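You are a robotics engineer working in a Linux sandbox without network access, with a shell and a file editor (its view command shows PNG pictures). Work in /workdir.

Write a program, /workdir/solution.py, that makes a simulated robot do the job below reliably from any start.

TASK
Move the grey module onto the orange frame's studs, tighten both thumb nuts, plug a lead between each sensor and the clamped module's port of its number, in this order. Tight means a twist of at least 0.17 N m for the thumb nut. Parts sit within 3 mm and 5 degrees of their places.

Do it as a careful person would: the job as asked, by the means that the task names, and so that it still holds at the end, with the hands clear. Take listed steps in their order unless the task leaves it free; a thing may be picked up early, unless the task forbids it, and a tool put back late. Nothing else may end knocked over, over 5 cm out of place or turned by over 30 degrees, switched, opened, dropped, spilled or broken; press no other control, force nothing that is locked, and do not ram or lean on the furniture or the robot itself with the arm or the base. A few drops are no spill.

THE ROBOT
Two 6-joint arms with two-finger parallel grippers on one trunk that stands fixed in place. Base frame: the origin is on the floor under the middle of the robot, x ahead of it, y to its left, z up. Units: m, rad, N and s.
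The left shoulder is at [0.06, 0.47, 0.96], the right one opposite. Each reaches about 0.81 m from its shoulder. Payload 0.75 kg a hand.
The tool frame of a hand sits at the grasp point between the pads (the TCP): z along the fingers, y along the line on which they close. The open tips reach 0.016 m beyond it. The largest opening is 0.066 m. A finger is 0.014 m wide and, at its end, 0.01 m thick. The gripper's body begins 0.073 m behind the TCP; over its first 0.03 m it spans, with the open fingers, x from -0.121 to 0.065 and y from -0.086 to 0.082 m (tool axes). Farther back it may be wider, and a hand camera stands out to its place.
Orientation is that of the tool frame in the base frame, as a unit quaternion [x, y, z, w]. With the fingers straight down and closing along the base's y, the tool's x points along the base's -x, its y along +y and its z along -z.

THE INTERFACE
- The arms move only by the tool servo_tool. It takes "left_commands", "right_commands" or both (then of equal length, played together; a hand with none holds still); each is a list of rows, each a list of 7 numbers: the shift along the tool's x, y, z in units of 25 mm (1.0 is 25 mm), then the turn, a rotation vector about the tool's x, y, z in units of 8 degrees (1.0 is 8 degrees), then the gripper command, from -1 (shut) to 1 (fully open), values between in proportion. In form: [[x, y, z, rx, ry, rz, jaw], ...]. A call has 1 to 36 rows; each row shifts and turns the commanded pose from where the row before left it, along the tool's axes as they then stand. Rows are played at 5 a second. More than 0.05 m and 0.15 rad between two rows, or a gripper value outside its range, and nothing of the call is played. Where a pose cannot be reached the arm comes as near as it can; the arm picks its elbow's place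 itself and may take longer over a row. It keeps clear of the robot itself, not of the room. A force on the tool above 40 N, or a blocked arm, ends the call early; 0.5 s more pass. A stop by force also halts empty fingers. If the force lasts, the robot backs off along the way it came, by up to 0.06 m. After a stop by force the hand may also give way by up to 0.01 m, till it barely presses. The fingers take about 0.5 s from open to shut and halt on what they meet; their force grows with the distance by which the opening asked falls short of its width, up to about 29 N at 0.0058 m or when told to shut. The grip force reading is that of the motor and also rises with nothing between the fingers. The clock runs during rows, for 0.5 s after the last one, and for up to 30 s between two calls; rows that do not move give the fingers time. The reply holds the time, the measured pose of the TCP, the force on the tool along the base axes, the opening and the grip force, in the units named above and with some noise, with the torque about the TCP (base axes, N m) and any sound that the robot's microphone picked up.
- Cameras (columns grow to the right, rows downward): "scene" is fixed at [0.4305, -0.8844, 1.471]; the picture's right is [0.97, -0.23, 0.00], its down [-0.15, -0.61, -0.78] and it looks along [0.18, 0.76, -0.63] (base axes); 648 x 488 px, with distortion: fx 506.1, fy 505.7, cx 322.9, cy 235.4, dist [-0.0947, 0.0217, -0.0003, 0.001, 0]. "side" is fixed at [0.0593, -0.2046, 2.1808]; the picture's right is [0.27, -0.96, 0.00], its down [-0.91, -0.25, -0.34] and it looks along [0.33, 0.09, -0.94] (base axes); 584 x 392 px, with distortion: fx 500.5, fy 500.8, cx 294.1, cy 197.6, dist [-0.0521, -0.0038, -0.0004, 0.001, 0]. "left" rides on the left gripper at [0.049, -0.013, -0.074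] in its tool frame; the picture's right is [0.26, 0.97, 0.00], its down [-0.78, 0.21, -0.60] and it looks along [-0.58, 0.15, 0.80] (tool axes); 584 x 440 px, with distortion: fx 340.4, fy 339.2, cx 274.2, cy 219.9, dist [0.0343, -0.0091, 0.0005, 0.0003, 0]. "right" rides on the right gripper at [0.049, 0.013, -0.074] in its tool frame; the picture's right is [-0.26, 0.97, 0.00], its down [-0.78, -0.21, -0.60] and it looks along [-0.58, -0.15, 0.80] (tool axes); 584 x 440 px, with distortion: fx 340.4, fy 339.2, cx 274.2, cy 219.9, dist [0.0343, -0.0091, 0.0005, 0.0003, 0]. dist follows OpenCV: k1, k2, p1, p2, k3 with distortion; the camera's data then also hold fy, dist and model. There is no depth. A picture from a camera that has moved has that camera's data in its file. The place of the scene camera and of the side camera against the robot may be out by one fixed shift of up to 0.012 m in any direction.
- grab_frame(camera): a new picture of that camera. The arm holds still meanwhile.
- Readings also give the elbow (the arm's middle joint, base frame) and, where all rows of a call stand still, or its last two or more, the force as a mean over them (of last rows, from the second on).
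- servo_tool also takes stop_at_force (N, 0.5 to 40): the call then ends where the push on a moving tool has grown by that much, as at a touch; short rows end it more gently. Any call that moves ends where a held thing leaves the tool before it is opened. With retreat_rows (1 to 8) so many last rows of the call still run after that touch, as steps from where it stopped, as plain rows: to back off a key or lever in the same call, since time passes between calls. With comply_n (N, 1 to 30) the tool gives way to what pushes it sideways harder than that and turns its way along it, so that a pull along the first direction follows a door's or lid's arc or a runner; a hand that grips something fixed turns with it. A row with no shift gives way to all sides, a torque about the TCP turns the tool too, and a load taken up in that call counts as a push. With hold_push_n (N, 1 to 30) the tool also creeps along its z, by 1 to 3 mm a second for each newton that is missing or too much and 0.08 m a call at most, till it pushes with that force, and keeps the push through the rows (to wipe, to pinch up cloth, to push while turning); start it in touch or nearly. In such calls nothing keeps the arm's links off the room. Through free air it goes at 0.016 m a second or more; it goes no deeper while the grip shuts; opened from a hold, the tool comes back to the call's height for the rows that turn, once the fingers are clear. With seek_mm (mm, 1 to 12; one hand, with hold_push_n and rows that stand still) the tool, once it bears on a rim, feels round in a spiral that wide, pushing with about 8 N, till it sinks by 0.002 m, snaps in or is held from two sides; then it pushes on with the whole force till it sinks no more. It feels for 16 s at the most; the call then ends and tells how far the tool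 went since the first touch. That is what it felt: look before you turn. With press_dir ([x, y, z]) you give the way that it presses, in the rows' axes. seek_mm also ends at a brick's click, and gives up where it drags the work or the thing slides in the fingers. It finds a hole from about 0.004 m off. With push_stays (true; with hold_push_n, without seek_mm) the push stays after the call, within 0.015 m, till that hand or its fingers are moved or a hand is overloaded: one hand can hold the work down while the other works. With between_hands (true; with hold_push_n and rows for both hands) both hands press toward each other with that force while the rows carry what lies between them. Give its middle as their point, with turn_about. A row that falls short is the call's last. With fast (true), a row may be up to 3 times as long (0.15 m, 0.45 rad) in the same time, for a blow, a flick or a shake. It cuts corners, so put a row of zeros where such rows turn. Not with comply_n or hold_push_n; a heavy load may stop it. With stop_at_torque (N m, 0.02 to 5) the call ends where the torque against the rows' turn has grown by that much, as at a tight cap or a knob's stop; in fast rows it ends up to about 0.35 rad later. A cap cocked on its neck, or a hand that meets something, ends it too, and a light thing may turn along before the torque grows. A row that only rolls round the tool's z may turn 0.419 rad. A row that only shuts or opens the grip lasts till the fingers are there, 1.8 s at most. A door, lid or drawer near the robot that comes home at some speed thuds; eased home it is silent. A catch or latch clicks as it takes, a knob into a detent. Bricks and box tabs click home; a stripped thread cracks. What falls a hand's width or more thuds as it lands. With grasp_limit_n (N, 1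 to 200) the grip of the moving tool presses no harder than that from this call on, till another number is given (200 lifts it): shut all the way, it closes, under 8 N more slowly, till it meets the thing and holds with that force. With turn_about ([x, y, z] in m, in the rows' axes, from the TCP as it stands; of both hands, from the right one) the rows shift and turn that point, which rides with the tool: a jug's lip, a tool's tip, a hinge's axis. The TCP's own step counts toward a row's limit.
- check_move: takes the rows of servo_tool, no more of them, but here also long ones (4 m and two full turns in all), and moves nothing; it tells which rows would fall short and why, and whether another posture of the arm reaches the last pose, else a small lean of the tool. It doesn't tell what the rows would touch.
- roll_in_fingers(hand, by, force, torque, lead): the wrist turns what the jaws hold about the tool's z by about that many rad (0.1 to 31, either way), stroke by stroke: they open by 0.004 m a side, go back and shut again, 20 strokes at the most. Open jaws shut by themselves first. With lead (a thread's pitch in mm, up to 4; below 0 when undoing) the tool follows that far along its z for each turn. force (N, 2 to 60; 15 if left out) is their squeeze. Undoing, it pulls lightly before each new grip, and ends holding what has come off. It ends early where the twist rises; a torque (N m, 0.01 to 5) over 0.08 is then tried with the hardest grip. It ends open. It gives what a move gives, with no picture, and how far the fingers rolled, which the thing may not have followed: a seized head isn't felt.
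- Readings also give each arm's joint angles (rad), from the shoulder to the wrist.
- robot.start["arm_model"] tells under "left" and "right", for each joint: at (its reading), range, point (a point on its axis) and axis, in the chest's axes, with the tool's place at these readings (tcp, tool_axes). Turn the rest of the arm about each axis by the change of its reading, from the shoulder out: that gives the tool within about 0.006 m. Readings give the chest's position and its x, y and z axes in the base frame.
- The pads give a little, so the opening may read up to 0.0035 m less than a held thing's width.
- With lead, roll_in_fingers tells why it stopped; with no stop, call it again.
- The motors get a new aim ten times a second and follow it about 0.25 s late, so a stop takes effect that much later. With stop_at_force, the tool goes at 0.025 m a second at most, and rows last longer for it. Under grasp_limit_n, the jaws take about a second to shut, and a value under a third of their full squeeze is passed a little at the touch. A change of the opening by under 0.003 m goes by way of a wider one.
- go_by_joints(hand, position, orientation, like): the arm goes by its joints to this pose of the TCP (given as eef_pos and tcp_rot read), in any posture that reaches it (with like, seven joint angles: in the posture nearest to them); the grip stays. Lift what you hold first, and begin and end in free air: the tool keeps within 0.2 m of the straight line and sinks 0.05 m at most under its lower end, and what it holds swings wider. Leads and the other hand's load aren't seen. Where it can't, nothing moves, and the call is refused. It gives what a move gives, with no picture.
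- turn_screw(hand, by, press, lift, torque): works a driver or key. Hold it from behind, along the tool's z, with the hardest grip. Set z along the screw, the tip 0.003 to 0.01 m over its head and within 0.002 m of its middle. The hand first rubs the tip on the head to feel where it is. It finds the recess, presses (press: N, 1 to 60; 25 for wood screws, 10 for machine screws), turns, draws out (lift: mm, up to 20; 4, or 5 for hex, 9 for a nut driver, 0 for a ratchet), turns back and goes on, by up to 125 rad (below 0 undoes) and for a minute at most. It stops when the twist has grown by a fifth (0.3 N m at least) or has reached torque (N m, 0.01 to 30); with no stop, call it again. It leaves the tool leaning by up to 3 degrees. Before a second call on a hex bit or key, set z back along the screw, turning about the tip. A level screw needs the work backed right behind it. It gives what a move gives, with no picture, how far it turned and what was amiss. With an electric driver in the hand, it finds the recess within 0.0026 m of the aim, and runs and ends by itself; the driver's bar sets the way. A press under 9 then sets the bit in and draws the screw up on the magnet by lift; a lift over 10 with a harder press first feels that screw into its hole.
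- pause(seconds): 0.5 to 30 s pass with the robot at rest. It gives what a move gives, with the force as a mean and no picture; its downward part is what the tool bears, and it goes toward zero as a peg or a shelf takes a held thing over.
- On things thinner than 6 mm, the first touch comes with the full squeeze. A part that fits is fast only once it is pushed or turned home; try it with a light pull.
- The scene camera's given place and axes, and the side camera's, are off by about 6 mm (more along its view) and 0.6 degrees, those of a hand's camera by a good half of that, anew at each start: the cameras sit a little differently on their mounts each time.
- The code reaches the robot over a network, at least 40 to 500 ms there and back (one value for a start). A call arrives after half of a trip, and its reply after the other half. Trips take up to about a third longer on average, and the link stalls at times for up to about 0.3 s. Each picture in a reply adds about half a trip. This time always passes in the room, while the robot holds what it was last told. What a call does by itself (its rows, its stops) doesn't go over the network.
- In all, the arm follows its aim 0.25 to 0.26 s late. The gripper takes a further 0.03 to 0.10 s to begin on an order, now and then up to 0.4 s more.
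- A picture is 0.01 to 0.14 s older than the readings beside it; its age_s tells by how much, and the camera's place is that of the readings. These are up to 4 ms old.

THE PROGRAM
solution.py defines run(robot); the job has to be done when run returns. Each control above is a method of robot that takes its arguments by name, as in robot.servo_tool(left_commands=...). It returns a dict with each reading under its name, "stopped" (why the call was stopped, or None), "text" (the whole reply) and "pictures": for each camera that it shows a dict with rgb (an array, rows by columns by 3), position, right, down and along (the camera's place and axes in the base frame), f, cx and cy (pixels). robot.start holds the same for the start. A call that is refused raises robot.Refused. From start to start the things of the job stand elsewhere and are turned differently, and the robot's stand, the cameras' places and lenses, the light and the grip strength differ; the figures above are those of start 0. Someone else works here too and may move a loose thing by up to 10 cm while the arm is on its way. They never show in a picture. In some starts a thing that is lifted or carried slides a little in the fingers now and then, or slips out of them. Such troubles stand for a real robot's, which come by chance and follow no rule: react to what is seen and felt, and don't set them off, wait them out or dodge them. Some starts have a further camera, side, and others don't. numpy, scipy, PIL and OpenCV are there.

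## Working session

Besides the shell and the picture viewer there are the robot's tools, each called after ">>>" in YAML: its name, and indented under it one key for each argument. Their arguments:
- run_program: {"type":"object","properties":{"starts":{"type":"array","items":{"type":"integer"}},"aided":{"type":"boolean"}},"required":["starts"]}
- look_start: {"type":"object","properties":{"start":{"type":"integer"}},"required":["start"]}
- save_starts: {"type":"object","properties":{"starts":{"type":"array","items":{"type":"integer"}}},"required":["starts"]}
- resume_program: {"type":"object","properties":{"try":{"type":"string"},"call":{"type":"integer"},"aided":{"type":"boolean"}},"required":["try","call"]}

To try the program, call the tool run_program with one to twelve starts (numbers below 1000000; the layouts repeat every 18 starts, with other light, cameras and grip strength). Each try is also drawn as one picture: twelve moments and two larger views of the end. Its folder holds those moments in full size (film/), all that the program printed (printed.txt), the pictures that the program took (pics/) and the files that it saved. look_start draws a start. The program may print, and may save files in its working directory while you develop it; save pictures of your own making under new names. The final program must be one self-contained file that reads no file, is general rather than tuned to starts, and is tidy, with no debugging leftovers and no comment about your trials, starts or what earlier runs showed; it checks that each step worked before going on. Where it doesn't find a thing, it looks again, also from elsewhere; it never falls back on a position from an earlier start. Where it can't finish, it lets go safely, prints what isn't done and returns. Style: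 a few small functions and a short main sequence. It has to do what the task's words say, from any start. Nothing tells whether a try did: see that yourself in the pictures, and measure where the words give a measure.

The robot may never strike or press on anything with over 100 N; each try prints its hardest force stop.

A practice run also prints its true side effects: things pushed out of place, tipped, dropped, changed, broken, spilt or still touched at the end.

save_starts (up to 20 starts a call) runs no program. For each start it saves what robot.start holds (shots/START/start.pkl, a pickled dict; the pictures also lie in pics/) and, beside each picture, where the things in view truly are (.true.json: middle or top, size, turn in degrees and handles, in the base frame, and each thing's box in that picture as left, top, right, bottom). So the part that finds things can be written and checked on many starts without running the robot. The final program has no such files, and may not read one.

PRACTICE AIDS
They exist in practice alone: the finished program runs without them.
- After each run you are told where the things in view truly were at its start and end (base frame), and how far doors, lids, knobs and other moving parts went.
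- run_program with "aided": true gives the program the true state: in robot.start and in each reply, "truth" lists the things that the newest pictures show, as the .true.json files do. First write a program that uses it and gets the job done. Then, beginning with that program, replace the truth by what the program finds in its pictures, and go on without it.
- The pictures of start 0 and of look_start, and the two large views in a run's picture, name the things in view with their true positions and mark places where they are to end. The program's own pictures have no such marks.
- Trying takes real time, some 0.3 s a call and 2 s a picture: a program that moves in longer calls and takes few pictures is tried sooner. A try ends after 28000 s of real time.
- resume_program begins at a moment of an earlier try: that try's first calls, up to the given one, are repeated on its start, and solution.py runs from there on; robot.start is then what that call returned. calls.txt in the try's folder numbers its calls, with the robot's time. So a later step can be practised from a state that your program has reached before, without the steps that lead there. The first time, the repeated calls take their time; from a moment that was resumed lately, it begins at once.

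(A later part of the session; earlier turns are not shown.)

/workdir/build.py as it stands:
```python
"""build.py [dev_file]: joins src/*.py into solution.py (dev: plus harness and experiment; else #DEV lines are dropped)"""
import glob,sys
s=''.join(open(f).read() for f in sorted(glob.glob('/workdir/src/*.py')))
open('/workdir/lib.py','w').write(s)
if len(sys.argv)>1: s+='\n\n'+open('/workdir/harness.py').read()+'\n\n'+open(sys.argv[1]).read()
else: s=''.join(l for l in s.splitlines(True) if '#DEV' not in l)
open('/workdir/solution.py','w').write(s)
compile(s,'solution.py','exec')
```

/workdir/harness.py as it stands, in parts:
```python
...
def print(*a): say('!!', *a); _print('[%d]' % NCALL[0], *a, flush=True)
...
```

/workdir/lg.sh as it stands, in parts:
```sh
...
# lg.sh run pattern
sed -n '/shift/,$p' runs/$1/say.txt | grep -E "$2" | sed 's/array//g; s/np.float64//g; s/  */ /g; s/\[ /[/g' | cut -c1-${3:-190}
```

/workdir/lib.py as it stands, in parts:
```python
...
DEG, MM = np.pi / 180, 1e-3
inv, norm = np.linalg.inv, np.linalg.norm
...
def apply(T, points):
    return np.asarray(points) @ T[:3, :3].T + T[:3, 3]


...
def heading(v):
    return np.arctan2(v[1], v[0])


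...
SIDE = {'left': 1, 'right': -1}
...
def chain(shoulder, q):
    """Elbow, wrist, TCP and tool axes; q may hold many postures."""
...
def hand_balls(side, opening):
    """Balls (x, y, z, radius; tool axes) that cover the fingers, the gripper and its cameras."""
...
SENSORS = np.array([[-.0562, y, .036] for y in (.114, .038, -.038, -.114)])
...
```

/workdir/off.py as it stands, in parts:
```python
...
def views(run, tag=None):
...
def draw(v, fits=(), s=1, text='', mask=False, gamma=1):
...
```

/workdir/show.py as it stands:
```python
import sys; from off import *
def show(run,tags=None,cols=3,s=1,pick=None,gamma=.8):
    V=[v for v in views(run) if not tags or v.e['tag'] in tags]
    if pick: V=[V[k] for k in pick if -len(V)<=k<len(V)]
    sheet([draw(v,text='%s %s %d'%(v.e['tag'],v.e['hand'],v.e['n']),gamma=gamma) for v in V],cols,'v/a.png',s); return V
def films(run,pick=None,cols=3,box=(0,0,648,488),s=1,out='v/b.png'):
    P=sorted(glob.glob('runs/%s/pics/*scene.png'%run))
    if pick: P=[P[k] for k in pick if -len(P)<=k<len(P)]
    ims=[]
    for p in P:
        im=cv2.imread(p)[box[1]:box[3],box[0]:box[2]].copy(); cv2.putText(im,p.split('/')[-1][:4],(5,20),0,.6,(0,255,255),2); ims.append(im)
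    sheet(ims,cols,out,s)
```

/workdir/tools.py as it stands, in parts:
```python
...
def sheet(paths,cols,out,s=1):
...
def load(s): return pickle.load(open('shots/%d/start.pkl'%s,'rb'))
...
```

View /workdir/v/b.png

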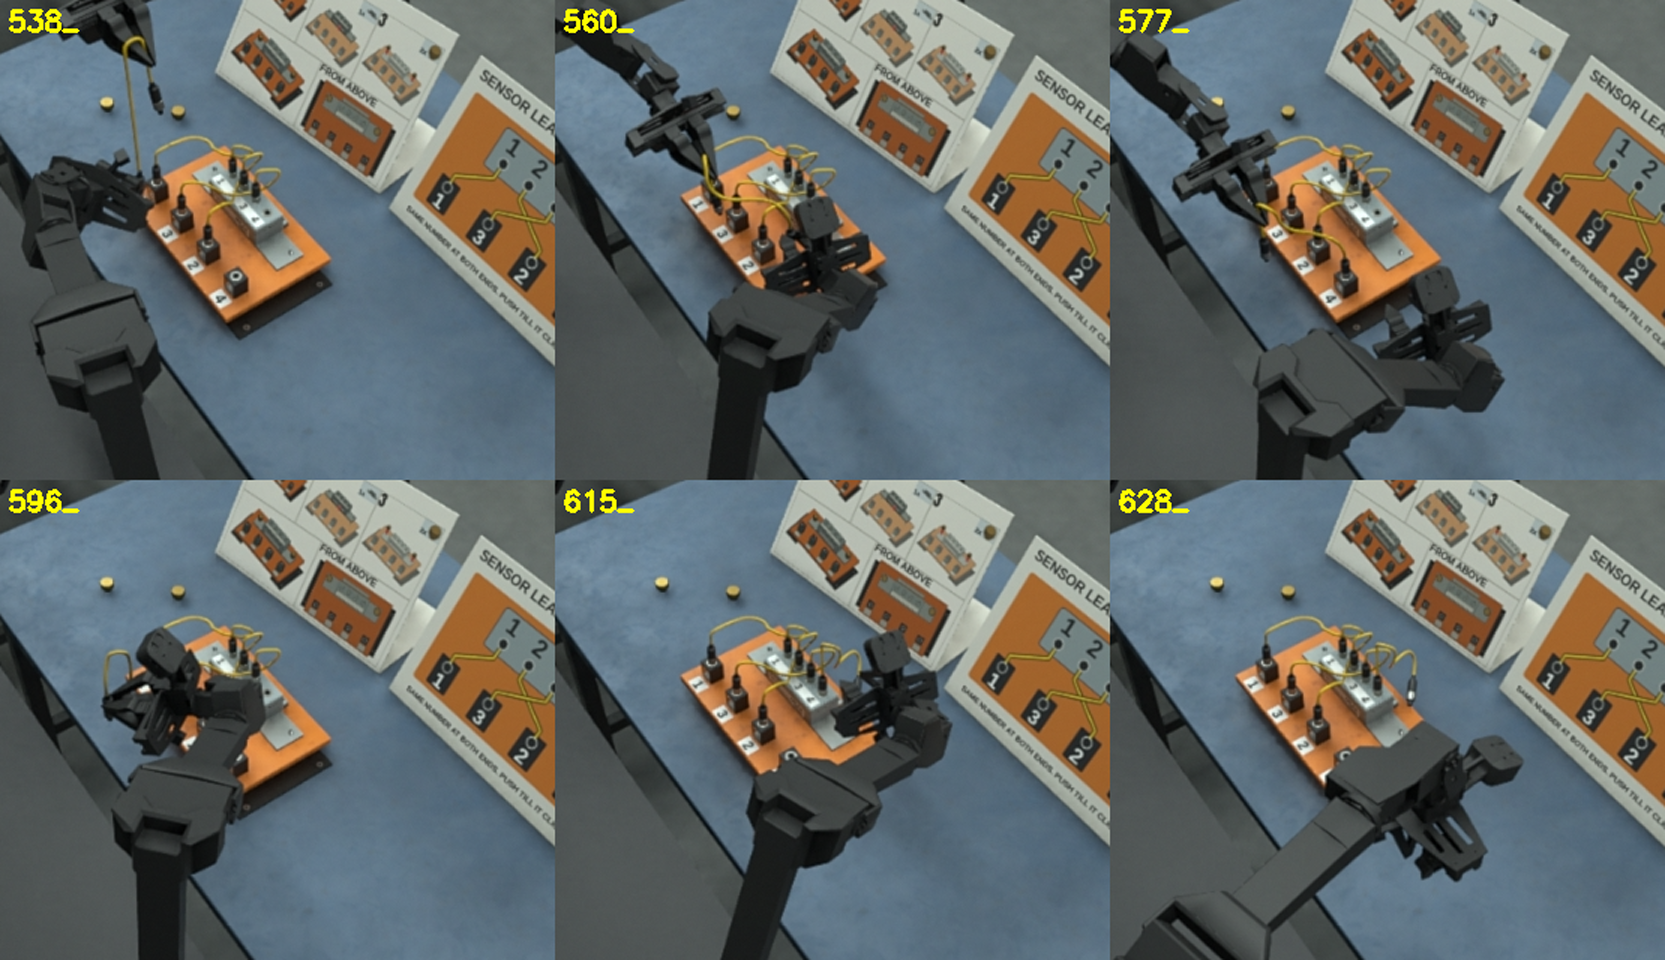

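View /workdir/v/a.png

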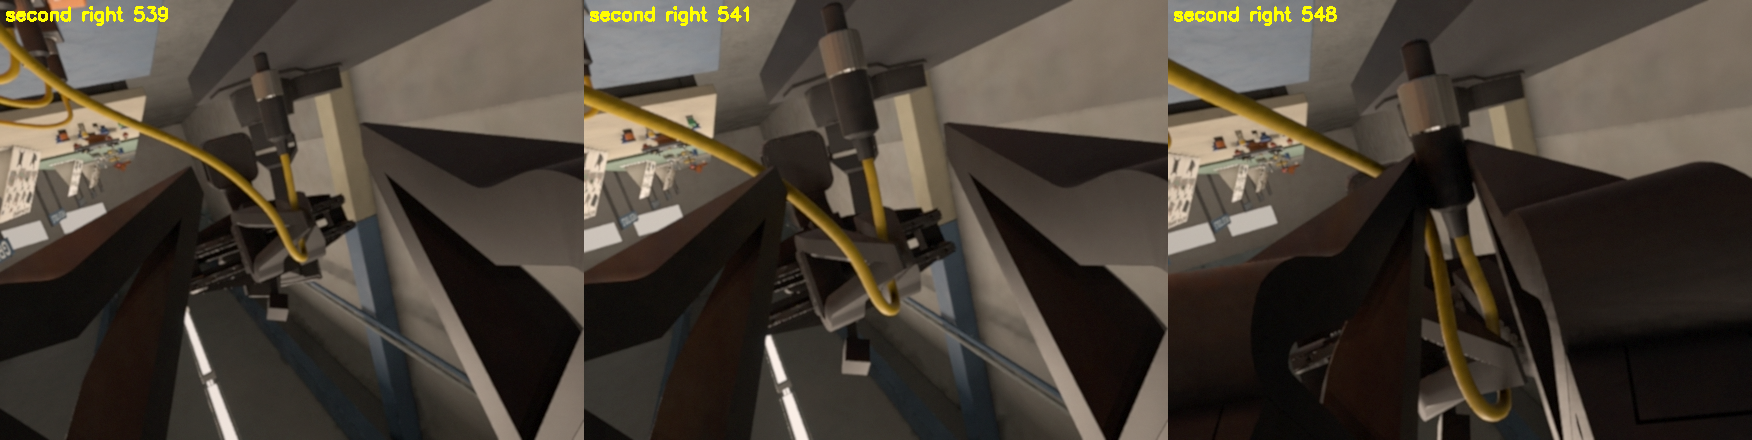

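```bash
cd /workdir && cat > t29.py <<'EOF'
from off import *
import pickle,re
for s in (1,3,4,5,7,9,11,16):
    M=pickle.load(open('runs/032_start%d/moves.pkl'%s,'rb'))
    L=pickle.load(open('runs/032_start%d/log.pkl'%s,'rb'))
    fr=L[-1]['frame']; sens=apply(fr,SENSORS[[0,2,1,3]])
    lastleft=None
    for m in M:
        sh=np.array([.06,.47*SIDE[m['hand']],.96])
        e,w,p,R=chain(sh,m['after']+m['offsets'])
        if m['hand']=='left': lastleft=(p,R)
        if m['tag']=='second' and m['hand']=='right' and 'grasp_limit_n' in m['options']:
            k=np.argmin(norm(sens[:,:2]+[-.11,.03]-lastleft[0][:2],axis=1))
            a=lastleft[0]+.02*Z; b=sens[k]+.06*Z
            B=hand_balls(-1,.05); C=p+B[:,:3]@R.T
            line=np.linspace(a,b,30)
            d=(norm(C[:,None]-line,axis=2)-B[:,3:]).min()
            print(s,k+1,'sensor',sens[k],'az right',round(heading(R[:,2])/DEG),'az left',round(heading(lastleft[1][:,2])/DEG),'F',m['force'],'d',round(d*1000),'len',round(norm(a-b)*1000))
EOF
python3 t29.py
```

```text
1 1 sensor [0.5  0.07 0.82] az right 90 az left -85 F [-6.3 -7.3  2.4] d 4 len 181
1 2 sensor [ 0.5  -0.08  0.82] az right 102 az left -84 F [-0.1 -1.4  1.1] d -6 len 175
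1 3 sensor [ 0.5  -0.01  0.82] az right 107 az left -84 F [ 1.5 -1.  -0.3] d -9 len 180
1 4 sensor [ 0.5  -0.16  0.82] az right 106 az left -85 F [-6.7 -3.9  1.4] d -7 len 182
3 1 sensor [0.45 0.02 0.82] az right 91 az left -86 F [-1.5 -3.4  1.6] d 1 len 177
3 2 sensor [ 0.45 -0.13  0.82] az right 113 az left -86 F [-4.9 -4.4  0.3] d -10 len 183
3 3 sensor [ 0.45 -0.06  0.82] az right 118 az left -87 F [-2.5 -2.   0.4] d -9 len 180
3 4 sensor [ 0.45 -0.21  0.82] az right 106 az left -96 F [-6.8 -2.4  0.6] d -7 len 176
4 1 sensor [0.4  0.11 0.82] az right 49 az left -89 F [-2.1 -9.2  3.9] d 25 len 181
4 2 sensor [ 0.4  -0.04  0.82] az right 123 az left -88 F [-5.3 -6.6  0.4] d -4 len 177
4 3 sensor [0.4  0.04 0.82] az right 97 az left -88 F [-2.3 -3.   1.4] d -1 len 176
4 4 sensor [ 0.4  -0.12  0.82] az right 118 az left -88 F [12.6 -3.7 -0.8] d -9 len 179
5 1 sensor [0.35 0.07 0.82] az right 53 az left -95 F [-0.1  3.6 -0.2] d 16 len 181
5 2 sensor [ 0.35 -0.09  0.82] az right 127 az left -95 F [ 0.9 -0.6  0.2] d -3 len 181
5 3 sensor [ 0.35 -0.01  0.82] az right 99 az left -94 F [-1.8 -4.1  0.4] d -5 len 180
7 1 sensor [0.4  0.11 0.82] az right 40 az left -89 F [ -2.4 -11.    1.5] d 35 len 180
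7 2 sensor [ 0.39 -0.04  0.82] az right 124 az left -88 F [-5.7 -4.7  1. ] d -3 len 179
9 1 sensor [0.5  0.11 0.82] az right 92 az left -94 F [-8.3 -9.3  1.6] d 6 len 178
9 2 sensor [ 0.5  -0.04  0.82] az right 95 az left -93 F [-6.2 -5.3  1. ] d 2 len 179
9 3 sensor [0.5  0.04 0.82] az right 88 az left -93 F [7.2 8.9 0.6] d 7 len 178
9 4 sensor [ 0.5  -0.12  0.82] az right 99 az left -92 F [-7.  -3.8  0.1] d -1 len 180
11 1 sensor [0.4  0.17 0.82] az right 41 az left -87 F [-0.3 -4.2  1.1] d 30 len 179
11 2 sensor [0.4  0.02 0.82] az right 106 az left -87 F [-3.7 -6.2 -0.1] d -8 len 182
11 3 sensor [0.4  0.09 0.82] az right 99 az left -86 F [-7.1 -9.4  1.6] d -4 len 183
11 4 sensor [ 0.4  -0.06  0.82] az right 122 az left -87 F [-5.1 -5.7  0.5] d -5 len 181
16 1 sensor [0.45 0.16 0.82] az right 37 az left -92 F [-3.  -7.9  1.9] d 23 len 178
16 2 sensor [0.45 0.01 0.82] az right 111 az left -92 F [-2.2 -3.3  2.1] d -6 len 179
16 3 sensor [0.45 0.09 0.82] az right 94 az left -93 F [ -6.4 -10.7   0.4] d 2 len 179
16 4 sensor [ 0.45 -0.07  0.82] az right 117 az left -92 F [-5.7 -4.7  1.6] d -8 len 180
```

```bash
cd /workdir && cat > t30.py <<'EOF'
from off import *
ims=[]
for s in (1,3,4,9,11,16):
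    V=views('032_start%d'%s,'second')
    # last view of each run of consecutive 'second' views = held
    for a,b in zip(V,V[1:]+[None]):
        if a.gape<.02: ims.append(draw(a,text='%d %d'%(s,a.e['n']),gamma=.8))
sheet(ims,6,'v/a.png',.55)
EOF
python3 t30.py
```

```text
(no output)
```

View /workdir/v/a.png

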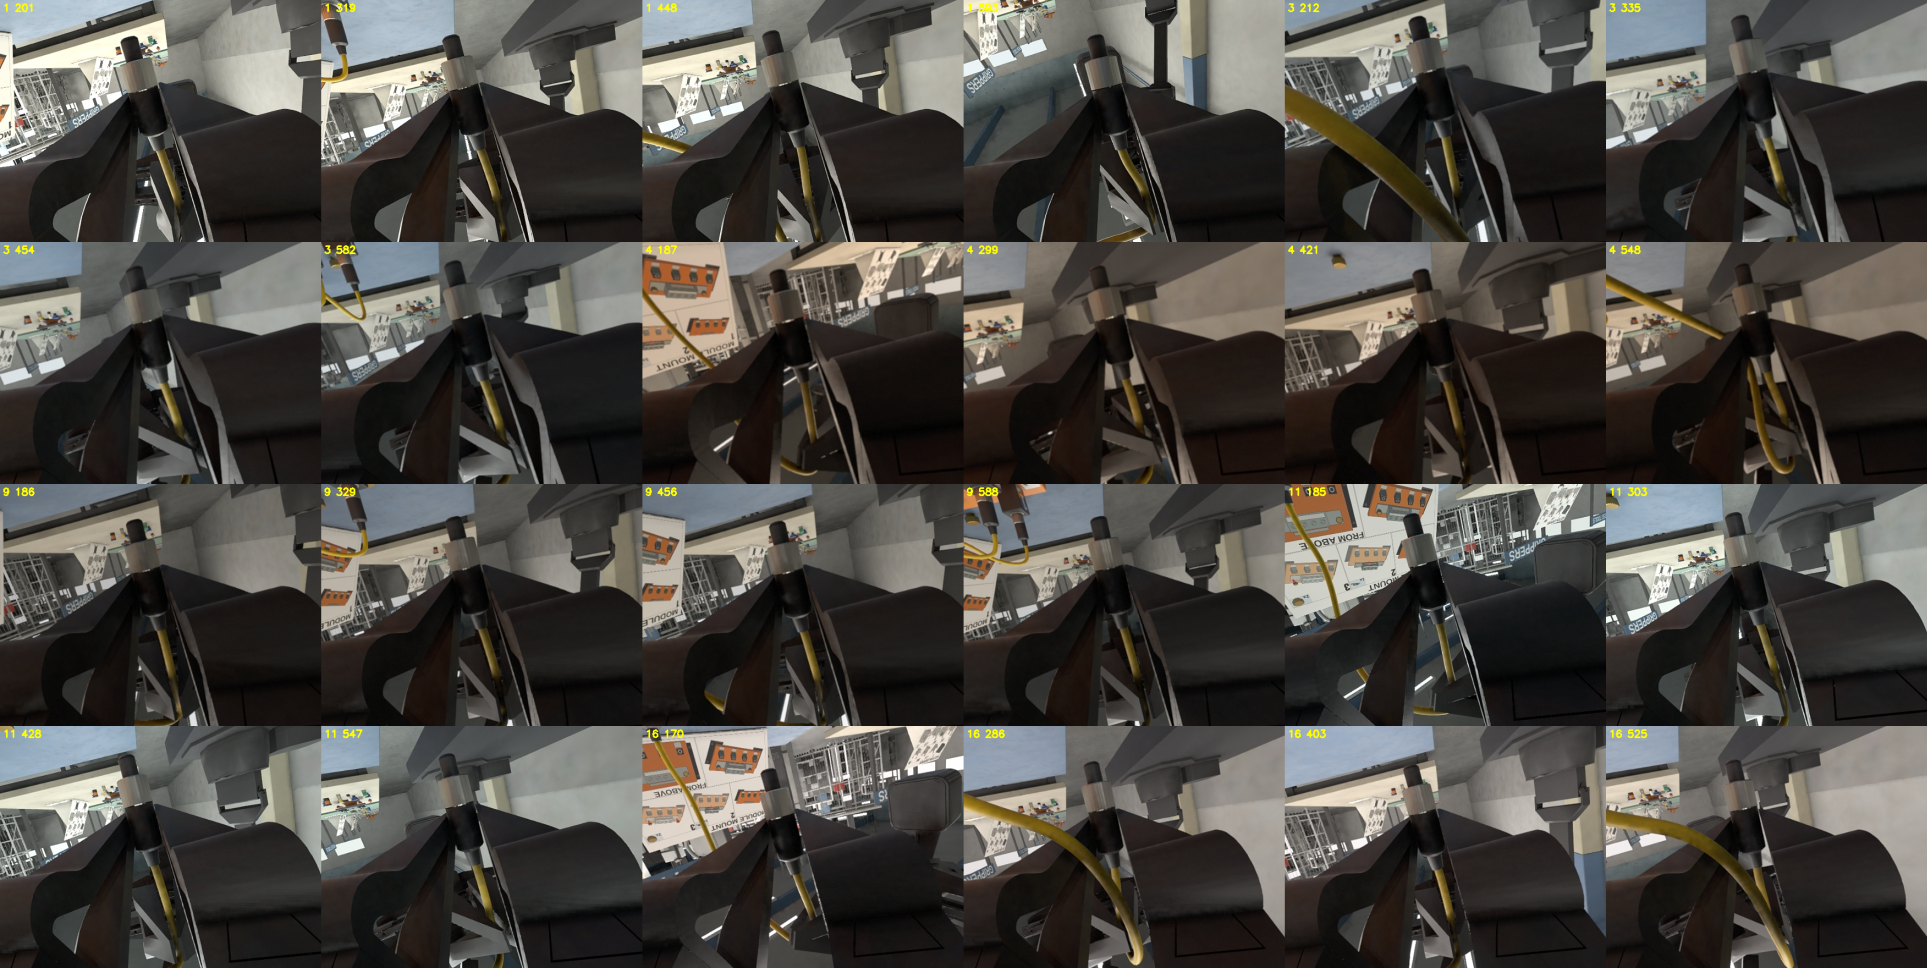

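```bash
cd /workdir && grep -n "LEAD 2" -A110 runs/032_start7/say.txt | grep -v "draw\|film" | sed 's/array//g; s/np.float64//g; s/  */ /g; s/\[ /[/g' | cut -c1-330
```

```text
146:[352 833s] !! LEAD 2 True
147-[352 833s] -- pick
148-[356 844s] plugs [] []
149-[358 848s] plugs [] []
150-[360 858s] plugs [[588.0, -135.0, 745.0], [675.0, -179.0, 745.0], [628.0, -137.0, 745.0]] [(4.02)]
151-[364 866s] plug seen [-2. -0.1 0.9 0.4 0. 0.9] 48 0.73 tilt 36
152-[368 871s] course 3 2.05
153-[370 884s] servo_tool {} | stopped in row 17 (right hand): the force on the tool passed its limit at 40 N (the readings are from after the stop); the commanded pose is now the measured one
154-[370 884s] !! fit_lead: the right arm was held up on its way with a lead
156-[373 886s] course 3 2.05
157-[374 889s] servo_tool {} | stopped in row 9 (right hand): the force on the tool passed its limit at 40 N (the readings are from after the stop); the commanded pose is now the measured one
158-[374 889s] !! fit_lead: the right arm was held up on its way with a lead
160-[377 891s] course 3 2.05
161-[378 894s] servo_tool {} | stopped in row 8 (right hand): the force on the tool passed its limit at 40 N (the readings are from after the stop); the commanded pose is now the measured one
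162-[378 894s] !! fit_lead: the right arm was held up on its way with a lead
164-[381 896s] course 8 1.34
165-[394 937s] !! LEAD 3 False
166-[394 937s] -- pick
167-[397 944s] plugs [] []
168-[399 948s] plugs [] []
169-[401 958s] plugs [[547.0, -171.0, 745.0], [675.0, -179.0, 745.0]] [(3.04)]
170-[405 965s] plug seen [-1.1 -0.8 0. 0.1 0. 0.2] 63 0.84 tilt 9
171-[411 972s] UNSETTLED right [-1.39 -0.73 -7.14] 0.0015 5
172-[411 972s] !! fit_lead: the right hand missed the plug
174-[417 984s] -- pick
175-[420 993s] plugs [[674.0, -179.0, 745.0], [711.0, -164.0, 745.0]] []
176-[422 1004s] plugs [] []
177-[424 1013s] plugs [] []
178-[427 1024s] plugs [[675.0, -180.0, 746.0], [547.0, -171.0, 745.0]] [(4.04)]
179-[433 1039s] plug seen [-2.4 0.4 0.4 0. 0. 3.2] 62 0.85 tilt 9
180-[439 1045s] UNSETTLED right [-1.62 -1.77 -7.03] 0.0015 5
181-[439 1045s] !! fit_lead: the right hand missed the plug
183-[445 1058s] -- pick
184-[448 1066s] plugs [[674.0, -179.0, 745.0], [712.0, -164.0, 745.0]] []
185-[451 1078s] plugs [[674.0, -179.0, 746.0], [711.0, -164.0, 746.0]] []
186-[454 1092s] plugs [] []
187-[457 1104s] plugs [[423.0, -425.0, 745.0]] [(2.12)]
188-[461 1114s] plug seen [0.4 -0.9 -0. -0. 0. -1.4] 4 0.06 tilt 0
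189-[461 1114s] !! fit_lead: the plug is no longer where it was
191-[467 1126s] !! LEAD 4 False
192-[467 1126s] -- final
194-[480 1181s] !! cpu 137
```

```bash
cd /workdir && cat > t31.py <<'EOF'
from off import *
import sys
run,a,b=sys.argv[1],int(sys.argv[2]),int(sys.argv[3])
M=pickle.load(open('runs/%s/moves.pkl'%run,'rb'))
for m in M:
    if a<=m['n']<=b:
        sh=np.array([.06,.47*SIDE[m['hand']],.96])
        e,w,p,R=chain(sh,m['after']+m['offsets'])
        print(m['n'],m['hand'][0],'short' if m.get('short') else '',(chain(sh,m['before']+m['offsets'])[2]*1000).round(),(p*1000).round(),'aim',(chain(sh,m['aims'][-1]+m['offsets'])[2]*1000).round(),'q',m['after'],'F',m['force'],m['width'],len(m['aims']))
EOF
python3 t31.py 032_start7 330 400 | sed 's/  */ /g; s/\[ /[/g'
```

```text
331 r [477. -126. 991.] [501. 8. 997.] aim [500. 14. 1010.] q [0.59 0.68 1.19 1.34 0.86 -1.63] F [-12.1 -8.9 -1.2] 0.013 29
333 r [501. 8. 997.] [501. 14. 882.] aim [499. 13. 885.] q [0.6 0.86 1.26 1.59 0.81 -2. ] F [2.6 0.6 3.5] 0.013 16
335 r [501. 14. 882.] [501. 11. 868.] aim [503. 16. 882.] q [0.6 0.87 1.24 1.5 0.8 -1.92] F [-10.5 -8. 2.4] 0.013 2
336 r [501. 11. 868.] [498. 10. 866.] aim [500. 15. 894.] q [0.6 0.87 1.25 1.5 0.8 -1.92] F [11.5 7. -5. ] 0.013 1
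337 r [498. 10. 866.] [499. 11. 868.] aim [501. 15. 894.] q [0.61 0.87 1.25 1.5 0.79 -1.92] F [10.8 6.6 -4.7] 0.013 1
338 r [499. 11. 868.] [500. 11. 871.] aim [502. 17. 891.] q [0.61 0.86 1.25 1.5 0.79 -1.92] F [-6.8 -5.1 -0.2] 0.013 1
340 r [500. 11. 871.] [499. 13. 870.] aim [499. 14. 876.] q [0.61 0.87 1.25 1.5 0.78 -1.92] F [1.8 0.4 2.4] 0.013 1
341 r [499. 13. 870.] [497. 13. 864.] aim [501. 9. 870.] q [0.61 0.87 1.25 1.51 0.79 -1.93] F [-4.3 -1.7 4.5] 0.013 1
342 r [497. 13. 864.] [498. 13. 863.] aim [504. 12. 871.] q [0.61 0.88 1.25 1.52 0.79 -1.95] F [-8.8 -5.1 5.6] 0.013 1
343 r [498. 13. 863.] [497. 13. 862.] aim [503. 11. 866.] q [0.61 0.88 1.25 1.52 0.79 -1.95] F [-4.9 -2.8 6.6] 0.013 1
344 r [497. 13. 862.] [498. 13. 861.] aim [503. 10. 865.] q [0.61 0.89 1.25 1.52 0.79 -1.95] F [-5. -3.6 7.3] 0.013 1
345 r [498. 13. 861.] [498. 13. 859.] aim [502. 9. 856.] q [0.61 0.89 1.25 1.52 0.79 -1.95] F [-7.8 -4.5 9.4] 0.013 1
346 r [498. 13. 859.] [498. 13. 858.] aim [499. 7. 846.] q [0.61 0.89 1.25 1.53 0.79 -1.96] F [-3.4 -2.2 13. ] 0.013 1
347 r [498. 13. 858.] [498. 13. 854.] aim [498. 5. 837.] q [0.61 0.9 1.25 1.53 0.78 -1.97] F [0.8 -0.3 13.6] 0.013 1
348 r [498. 13. 854.] [497. 13. 854.] aim [502. 15. 881.] q [0.61 0.89 1.25 1.53 0.78 -1.97] F [7.7 5.8 -4.8] 0.013 1
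349 r [497. 13. 854.] [498. 14. 857.] aim [502. 15. 881.] q [0.61 0.89 1.25 1.54 0.78 -1.97] F [11. 7.1 -4.2] 0.0301 1
350 r [498. 14. 857.] [493. -21. 877.] aim [500. -24. 901.] q [0.56 0.78 1.4 1.54 0.83 -2.02] F [10.8 8.2 -4.6] 0.0305 9
351 r [493. -21. 877.] [492. -67. 948.] aim [493. -69. 969.] q [0.48 0.58 1.51 1.43 0.9 -1.91] F [9. 6. -5.6] 0.0305 12
353 r [492. -67. 948.] [492. -68. 949.] aim [494. -69. 969.] q [0.48 0.58 1.51 1.43 0.9 -1.91] F [5.2 3.2 -2.1] 0.0659 1
355 r [492. -68. 949.] [365. -295. 859.] aim [367. -298. 868.] q [0.24 0.1 2.31 0.91 0.64 1.87] F [7.5 2.1 -4. ] 0.0659 39
357 r [365. -295. 859.] [461. -292. 870.] aim [471. -286. 879.] q [0.33 0.27 1.93 0.34 0.66 1.8 ] F [-7.9 -3.8 1. ] 0.0659 9
359 r [461. -292. 870.] [552. -212. 861.] aim [554. -208. 872.] q [0.59 0.55 1.57 -0.53 0.61 -1.59] F [-8.2 -5. 1. ] 0.0659 36
361 r [552. -212. 861.] [553. -212. 862.] aim [557. -206. 872.] q [0.59 0.55 1.56 -0.53 0.61 -1.6 ] F [-6.5 -5.3 0.5] 0.0303 1
362 r [553. -212. 862.] [625. -142. 799.] aim [633. -140. 815.] q [0.43 0.94 1.06 0.54 0.65 -0.9 ] F [-14.1 -5.7 2.6] 0.0303 16
363 r [625. -142. 799.] [627. -140. 786.] aim [633. -139. 800.] q [0.43 0.98 1.03 0.56 0.64 -0.9 ] F [-12. -5.2 3.4] 0.0303 1
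365 r [627. -140. 786.] [624. -142. 759.] aim [629. -142. 767.] q [0.43 1.01 1.07 0.62 0.57 -0.97] F [2.8 2.2 3.6] 0.0303 4
366 r [624. -142. 759.] [625. -142. 757.] aim [632. -138. 770.] q [0.43 1.02 1.06 0.62 0.57 -0.98] F [-13. -6.1 5.4] 0.0301 1
367 r [625. -142. 757.] [625. -142. 756.] aim [632. -139. 771.] q [0.43 1.02 1.06 0.62 0.57 -0.98] F [-11.3 -4.9 4.8] 0.0134 1
368 r [625. -142. 756.] [624. -143. 801.] aim [631. -140. 835.] q [0.43 0.94 1.06 0.55 0.65 -0.88] F [1.8 0.6 -5.1] 0.0134 4
370 r short [624. -143. 801.] [602. -173. 1038.] aim [408. -16. 1257.] q [0.43 0.59 0.87 0.26 1.13 0.48] F [-2.6 -1.3 -4.5] 0.0133 90
372 r [602. -173. 1038.] [602. -173. 1038.] aim [603. -172. 1061.] q [0.43 0.59 0.87 0.26 1.13 0.48] F [-12.3 -5.1 -6.7] 0.0133 1
373 r [602. -173. 1038.] [603. -171. 1034.] aim [598. -172. 1062.] q [0.43 0.6 0.88 0.26 1.12 0.48] F [13.4 6.4 1.8] 0.0133 1
374 r short [603. -171. 1034.] [603. -172. 1037.] aim [408. -16. 1257.] q [0.44 0.62 0.82 0.24 1.17 0.64] F [-10.9 -4.7 -8. ] 0.0133 44
376 r [603. -172. 1037.] [604. -172. 1038.] aim [602. -172. 1066.] q [0.44 0.62 0.82 0.24 1.17 0.64] F [6.3 3.7 -3.9] 0.0133 1
377 r [604. -172. 1038.] [603. -171. 1037.] aim [600. -171. 1063.] q [0.44 0.62 0.82 0.24 1.17 0.64] F [14.4 5.8 -0.7] 0.0133 1
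378 r short [603. -171. 1037.] [605. -170. 1037.] aim [408. -16. 1257.] q [0.44 0.65 0.76 0.23 1.22 0.72] F [-10.5 -4.6 -6.4] 0.0133 41
380 r [605. -170. 1037.] [605. -170. 1033.] aim [604. -174. 1061.] q [0.44 0.66 0.76 0.22 1.22 0.72] F [13.6 6.8 3.2] 0.0133 1
381 r [605. -170. 1033.] [605. -170. 1035.] aim [605. -173. 1065.] q [0.44 0.65 0.76 0.23 1.21 0.72] F [-7.7 -2.8 -7.9] 0.0133 1
383 r [605. -170. 1035.] [425. -220. 1063.] aim [418. -223. 1091.] q [0.57 0.12 1.43 0.09 1.34 -0.25] F [15.6 10.2 -6.2] 0.0133 48
384 r [425. -220. 1063.] [421. -222. 952.] aim [422. -223. 941.] q [0.57 0.14 1.79 0.11 0.91 -0.3 ] F [2. 1.8 2.5] 0.0133 18
386 r [421. -222. 952.] [421. -413. 779.] aim [422. -424. 774.] q [0.05 0.34 2.21 0.49 0.41 -1.19] F [-3.3 4.9 13.3] 0.0133 38
387 r [421. -413. 779.] [423. -413. 781.] aim [429. -413. 788.] q [0.05 0.34 2.21 0.49 0.41 -1.19] F [-3.2 2.6 6.1] 0.0133 1
388 r [423. -413. 781.] [424. -421. 781.] aim [429. -413. 788.] q [0.04 0.34 2.21 0.47 0.4 -1.19] F [-0.1 -0.4 1.3] 0.0305 1
389 r [424. -421. 781.] [425. -430. 838.] aim [434. -421. 855.] q [0.02 0.18 2.18 0.32 0.58 -1.03] F [-0.5 -0.7 -4.9] 0.0305 10
390 r [425. -430. 838.] [424. -430. 839.] aim [428. -428. 846.] q [0.02 0.18 2.19 0.32 0.57 -1.03] F [7.4 -1.3 -4.5] 0.0305 1
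391 r [424. -430. 839.] [423. -430. 838.] aim [428. -428. 846.] q [0.02 0.18 2.19 0.32 0.57 -1.03] F [6.8 -1.5 -3. ] 0.0305 1
392 r [423. -430. 838.] [415. -435. 882.] aim [423. -438. 895.] q [-0. 0.05 2.17 0.29 0.72 -1. ] F [-1.1 -0.1 -6.9] 0.0305 6
393 r [415. -435. 882.] [402. -446. 980.] aim [409. -447. 993.] q [-0.03 -0.14 2.03 0.23 1.05 -0.92] F [0.3 0.1 -5. ] 0.0305 14
394 r [402. -446. 980.] [299. -412. 1041.] aim [302. -409. 1049.] q [0.23 -0.38 2.02 0.03 1.47 0.24] F [1.7 -0.9 -3.1] 0.0305 15
395 r [299. -412. 1041.] [299. -412. 1042.] aim [302. -411. 1051.] q [0.23 -0.38 2.02 0.03 1.48 0.24] F [-0.3 -1.2 -4.3] 0.066 1
396 r [299. -412. 1042.] [365. -296. 858.] aim [364. -296. 861.] q [0.24 0.11 2.31 0.9 0.64 1.87] F [1.4 -0.8 3. ] 0.066 28
398 r [365. -296. 858.] [463. -291. 870.] aim [471. -286. 879.] q [0.33 0.27 1.93 0.34 0.66 1.8 ] F [-7.7 -3.3 0.2] 0.066 9
400 r [463. -291. 870.] [551. -215. 861.] aim [554. -208. 872.] q [0.59 0.54 1.58 -0.52 0.61 -1.59] F [-7.7 -6.4 1.3] 0.066 36
```

```bash
cd /workdir && grep -n "film" runs/032_start7/say.txt | tail -8 | sed 's/array//g; s/np.float64//g; s/  */ /g; s/\[ /[/g' | cut -c1-330; python3 -c "
from show import *
import glob
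films('032_start7',pick=[-7,-6,-5,-4,-3,-1],cols=3,box=(150,0,648,440),s=1.2)
V=[v for v in views('032_start7') if v.e['n'] in (360,364,401,405,427,457)]
sheet([draw(v,text='%s %s %d'%(v.e['tag'],v.e['hand'],v.e['n']),gamma=.8) for v in V],3,'v/a.png',1)
M=pickle.load(open('runs/032_start7/moves.pkl','rb'))
for m in M:
    if m['n']==374:
        sh=np.array([.06,-.47,.96])
        for a in m['aims'][:30:2]: print(a, chain(sh,a+m['offsets'])[2]*1000)
"; cat runs/032_start7/printed.txt | tail -30
```

```text
145:[352 833s] film [([0.498, 0.048, 0.845], 1), ([0.395, 0.113, 0.835], 3), ([0.395, -0.038, 0.835], 2), ([0.498, 0.017, 0.845], 3)]
155:[371 884s] film [([0.498, 0.048, 0.845], 1), ([0.395, 0.113, 0.835], 3), ([0.395, -0.038, 0.835], 2), ([0.498, 0.017, 0.845], 3), ([0.613, -0.163, 1.027], 76)]
159:[375 889s] film [([0.498, 0.048, 0.845], 1), ([0.395, 0.113, 0.835], 3), ([0.395, -0.038, 0.835], 2), ([0.498, 0.017, 0.845], 3), ([0.614, -0.164, 1.026], 74)]
163:[379 894s] film [([0.498, 0.048, 0.845], 1), ([0.395, 0.113, 0.835], 3), ([0.395, -0.038, 0.835], 2), ([0.498, 0.017, 0.845], 3), ([0.616, -0.163, 1.024], 72)]
173:[412 972s] film [([0.498, 0.048, 0.845], 1), ([0.395, 0.113, 0.835], 3), ([0.395, -0.038, 0.835], 2), ([0.498, 0.017, 0.845], 3), ([0.426, -0.412, 0.769], 149)]
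182:[440 1045s] film [([0.498, 0.048, 0.845], 1), ([0.395, 0.113, 0.835], 3), ([0.395, -0.038, 0.835], 2), ([0.498, 0.017, 0.845], 3), ([0.426, -0.412, 0.769], 149)]
190:[462 1114s] film [([0.498, 0.048, 0.845], 1), ([0.395, 0.113, 0.835], 3), ([0.395, -0.038, 0.835], 2), ([0.498, 0.017, 0.845], 3), ([0.426, -0.412, 0.769], 149)]
193:[480 1181s] film [([0.498, 0.048, 0.845], 1), ([0.395, 0.113, 0.835], 3), ([0.395, -0.038, 0.835], 2), ([0.498, 0.017, 0.845], 3)]
[0.43 0.59 0.84 0.26 1.14 0.49] [ 604.5  -172.22 1054.2 ]
[0.43 0.6  0.78 0.25 1.18 0.5 ] [ 603.65 -171.82 1066.19]
[0.43 0.56 0.78 0.25 1.19 0.55] [ 599.48 -174.71 1090.62]
[0.43 0.52 0.8  0.24 1.16 0.62] [ 598.72 -176.79 1106.3 ]
[0.43 0.49 0.83 0.24 1.12 0.7 ] [ 597.5  -179.09 1121.98]
[0.43 0.45 0.85 0.23 1.09 0.78] [ 595.81 -181.63 1137.66]
[0.43 0.42 0.87 0.22 1.06 0.86] [ 593.66 -184.38 1153.32]
[0.43 0.38 0.89 0.22 1.03 0.94] [ 591.04 -187.35 1168.93]
[0.43 0.35 0.91 0.21 1.   1.01] [ 587.94 -190.54 1184.47]
[0.43 0.31 0.94 0.21 0.97 1.09] [ 584.38 -193.95 1199.93]
[0.43 0.28 0.96 0.2  0.94 1.17] [ 580.34 -197.56 1215.28]
[0.43 0.25 0.98 0.2  0.9  1.25] [ 575.83 -201.38 1230.52]
[0.43 0.21 1.   0.19 0.87 1.33] [ 570.86 -205.39 1245.61]
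[0.43 0.18 1.03 0.18 0.84 1.4 ] [ 565.41 -209.61 1260.54]
[0.49 0.19 1.02 0.19 0.84 1.4 ] [ 553.21 -179.99 1256.53]
[44] CHECKPOINT survey call 44
[138] fit_lead: the right camera does not make out the plug in its hand
[226] LEAD 1 True
[352] LEAD 2 True
[370] fit_lead: the right arm was held up on its way with a lead
[374] fit_lead: the right arm was held up on its way with a lead
[378] fit_lead: the right arm was held up on its way with a lead
[394] LEAD 3 False
[411] fit_lead: the right hand missed the plug
[439] fit_lead: the right hand missed the plug
[461] fit_lead: the plug is no longer where it was
[467] LEAD 4 False
[480] cpu 137
```

View /workdir/v/b.png

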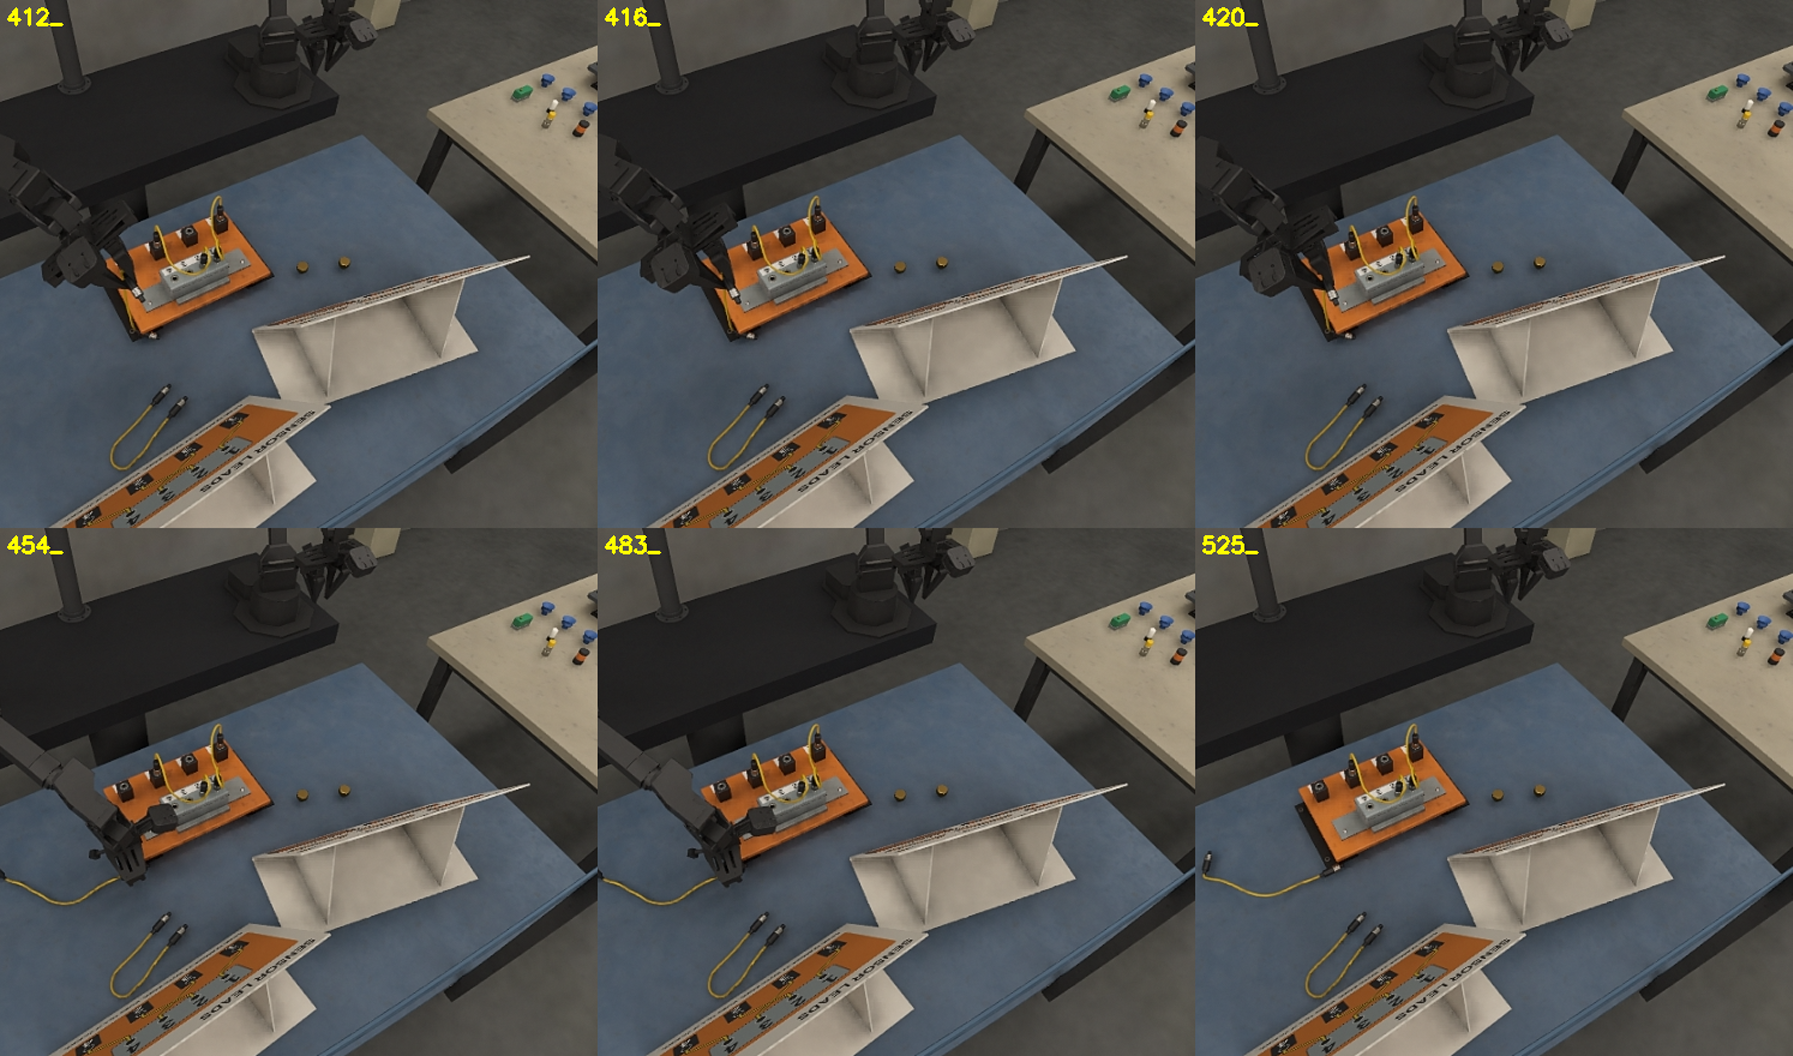

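View /workdir/v/a.png

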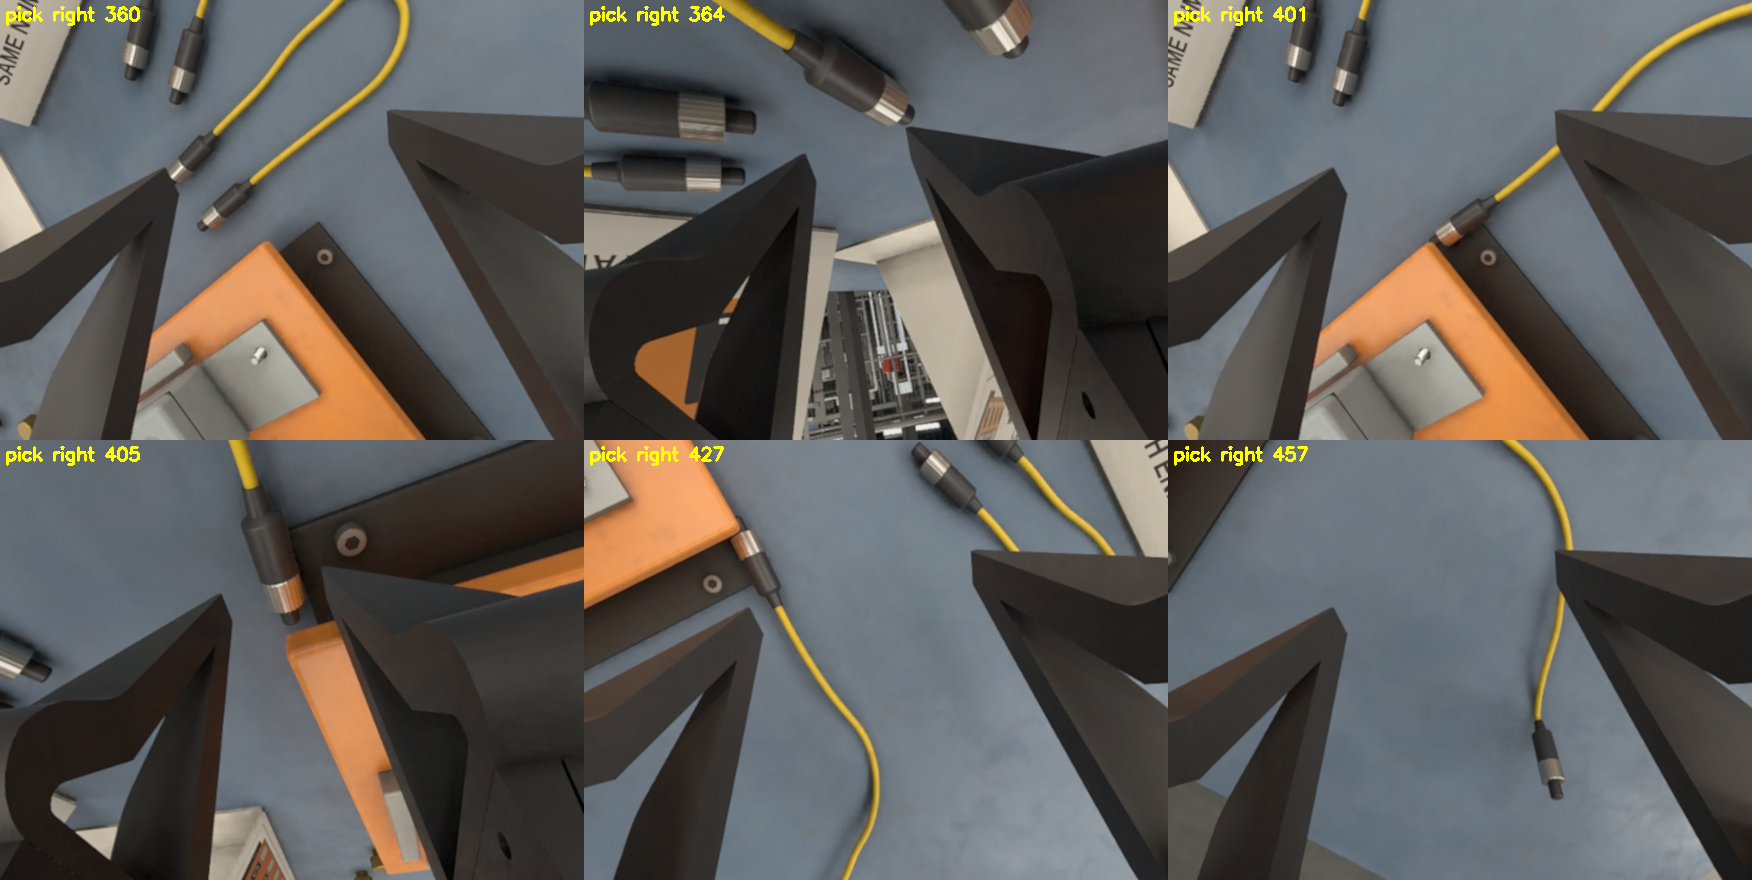

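```bash
cd /workdir && python3 -c "
from show import *
films('032_start7',pick=[-7,-6,-5,-1],cols=4,box=(230,220,320,310),s=5)
"; ls runs/032_start7/film; grep -i "plug" runs/032_start7/printed.txt | head -20; python3 - <<'EOF'
import pickle
L=pickle.load(open('/workdir/runs/032_start7/log.pkl','rb'))
for e in L:
    if e['n'] in (360,364,401,457): print(e['n'],[(t['centre'],t.get('tilt'),t.get('yaw')) for t in e['truth'] if t['name']=='lead plug' and t['centre'][2]<.8])
print(L[-1]['frame'])
EOF
```

```text
00_0s.png
01_69s.png
02_138s.png
03_296s.png
04_426s.png
05_542s.png
06_661s.png
07_788s.png
08_810s.png
09_944s.png
10_1103s.png
11_1181s.png
[138] fit_lead: the right camera does not make out the plug in its hand
[411] fit_lead: the right hand missed the plug
[439] fit_lead: the right hand missed the plug
[461] fit_lead: the plug is no longer where it was
360 [([0.587, -0.127, 0.747], 90, 174.0), ([0.627, -0.128, 0.747], 90, 177.0), ([0.672, -0.17, 0.747], 90, -161.0), ([0.709, -0.154, 0.747], 90, -158.0)]
364 [([0.587, -0.127, 0.747], 90, 174.0), ([0.627, -0.128, 0.747], 90, 177.0), ([0.672, -0.17, 0.747], 90, -161.0), ([0.709, -0.154, 0.747], 90, -158.0)]
401 [([0.547, -0.162, 0.747], 90, -4.0), ([0.426, -0.412, 0.769], 149, 52.0), ([0.672, -0.17, 0.747], 90, -161.0), ([0.709, -0.154, 0.747], 90, -158.0)]
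457 [([0.547, -0.162, 0.747], 90, -4.0), ([0.426, -0.412, 0.769], 149, 52.0), ([0.672, -0.17, 0.747], 90, -161.0), ([0.709, -0.154, 0.747], 90, -158.0)]
[[ 0.99992788  0.01200971  0.          0.45072153]
 [-0.01200971  0.99992788  0.         -0.00213326]
 [ 0.          0.          1.          0.78048201]
 [ 0.          0.          0.          1.        ]]
```

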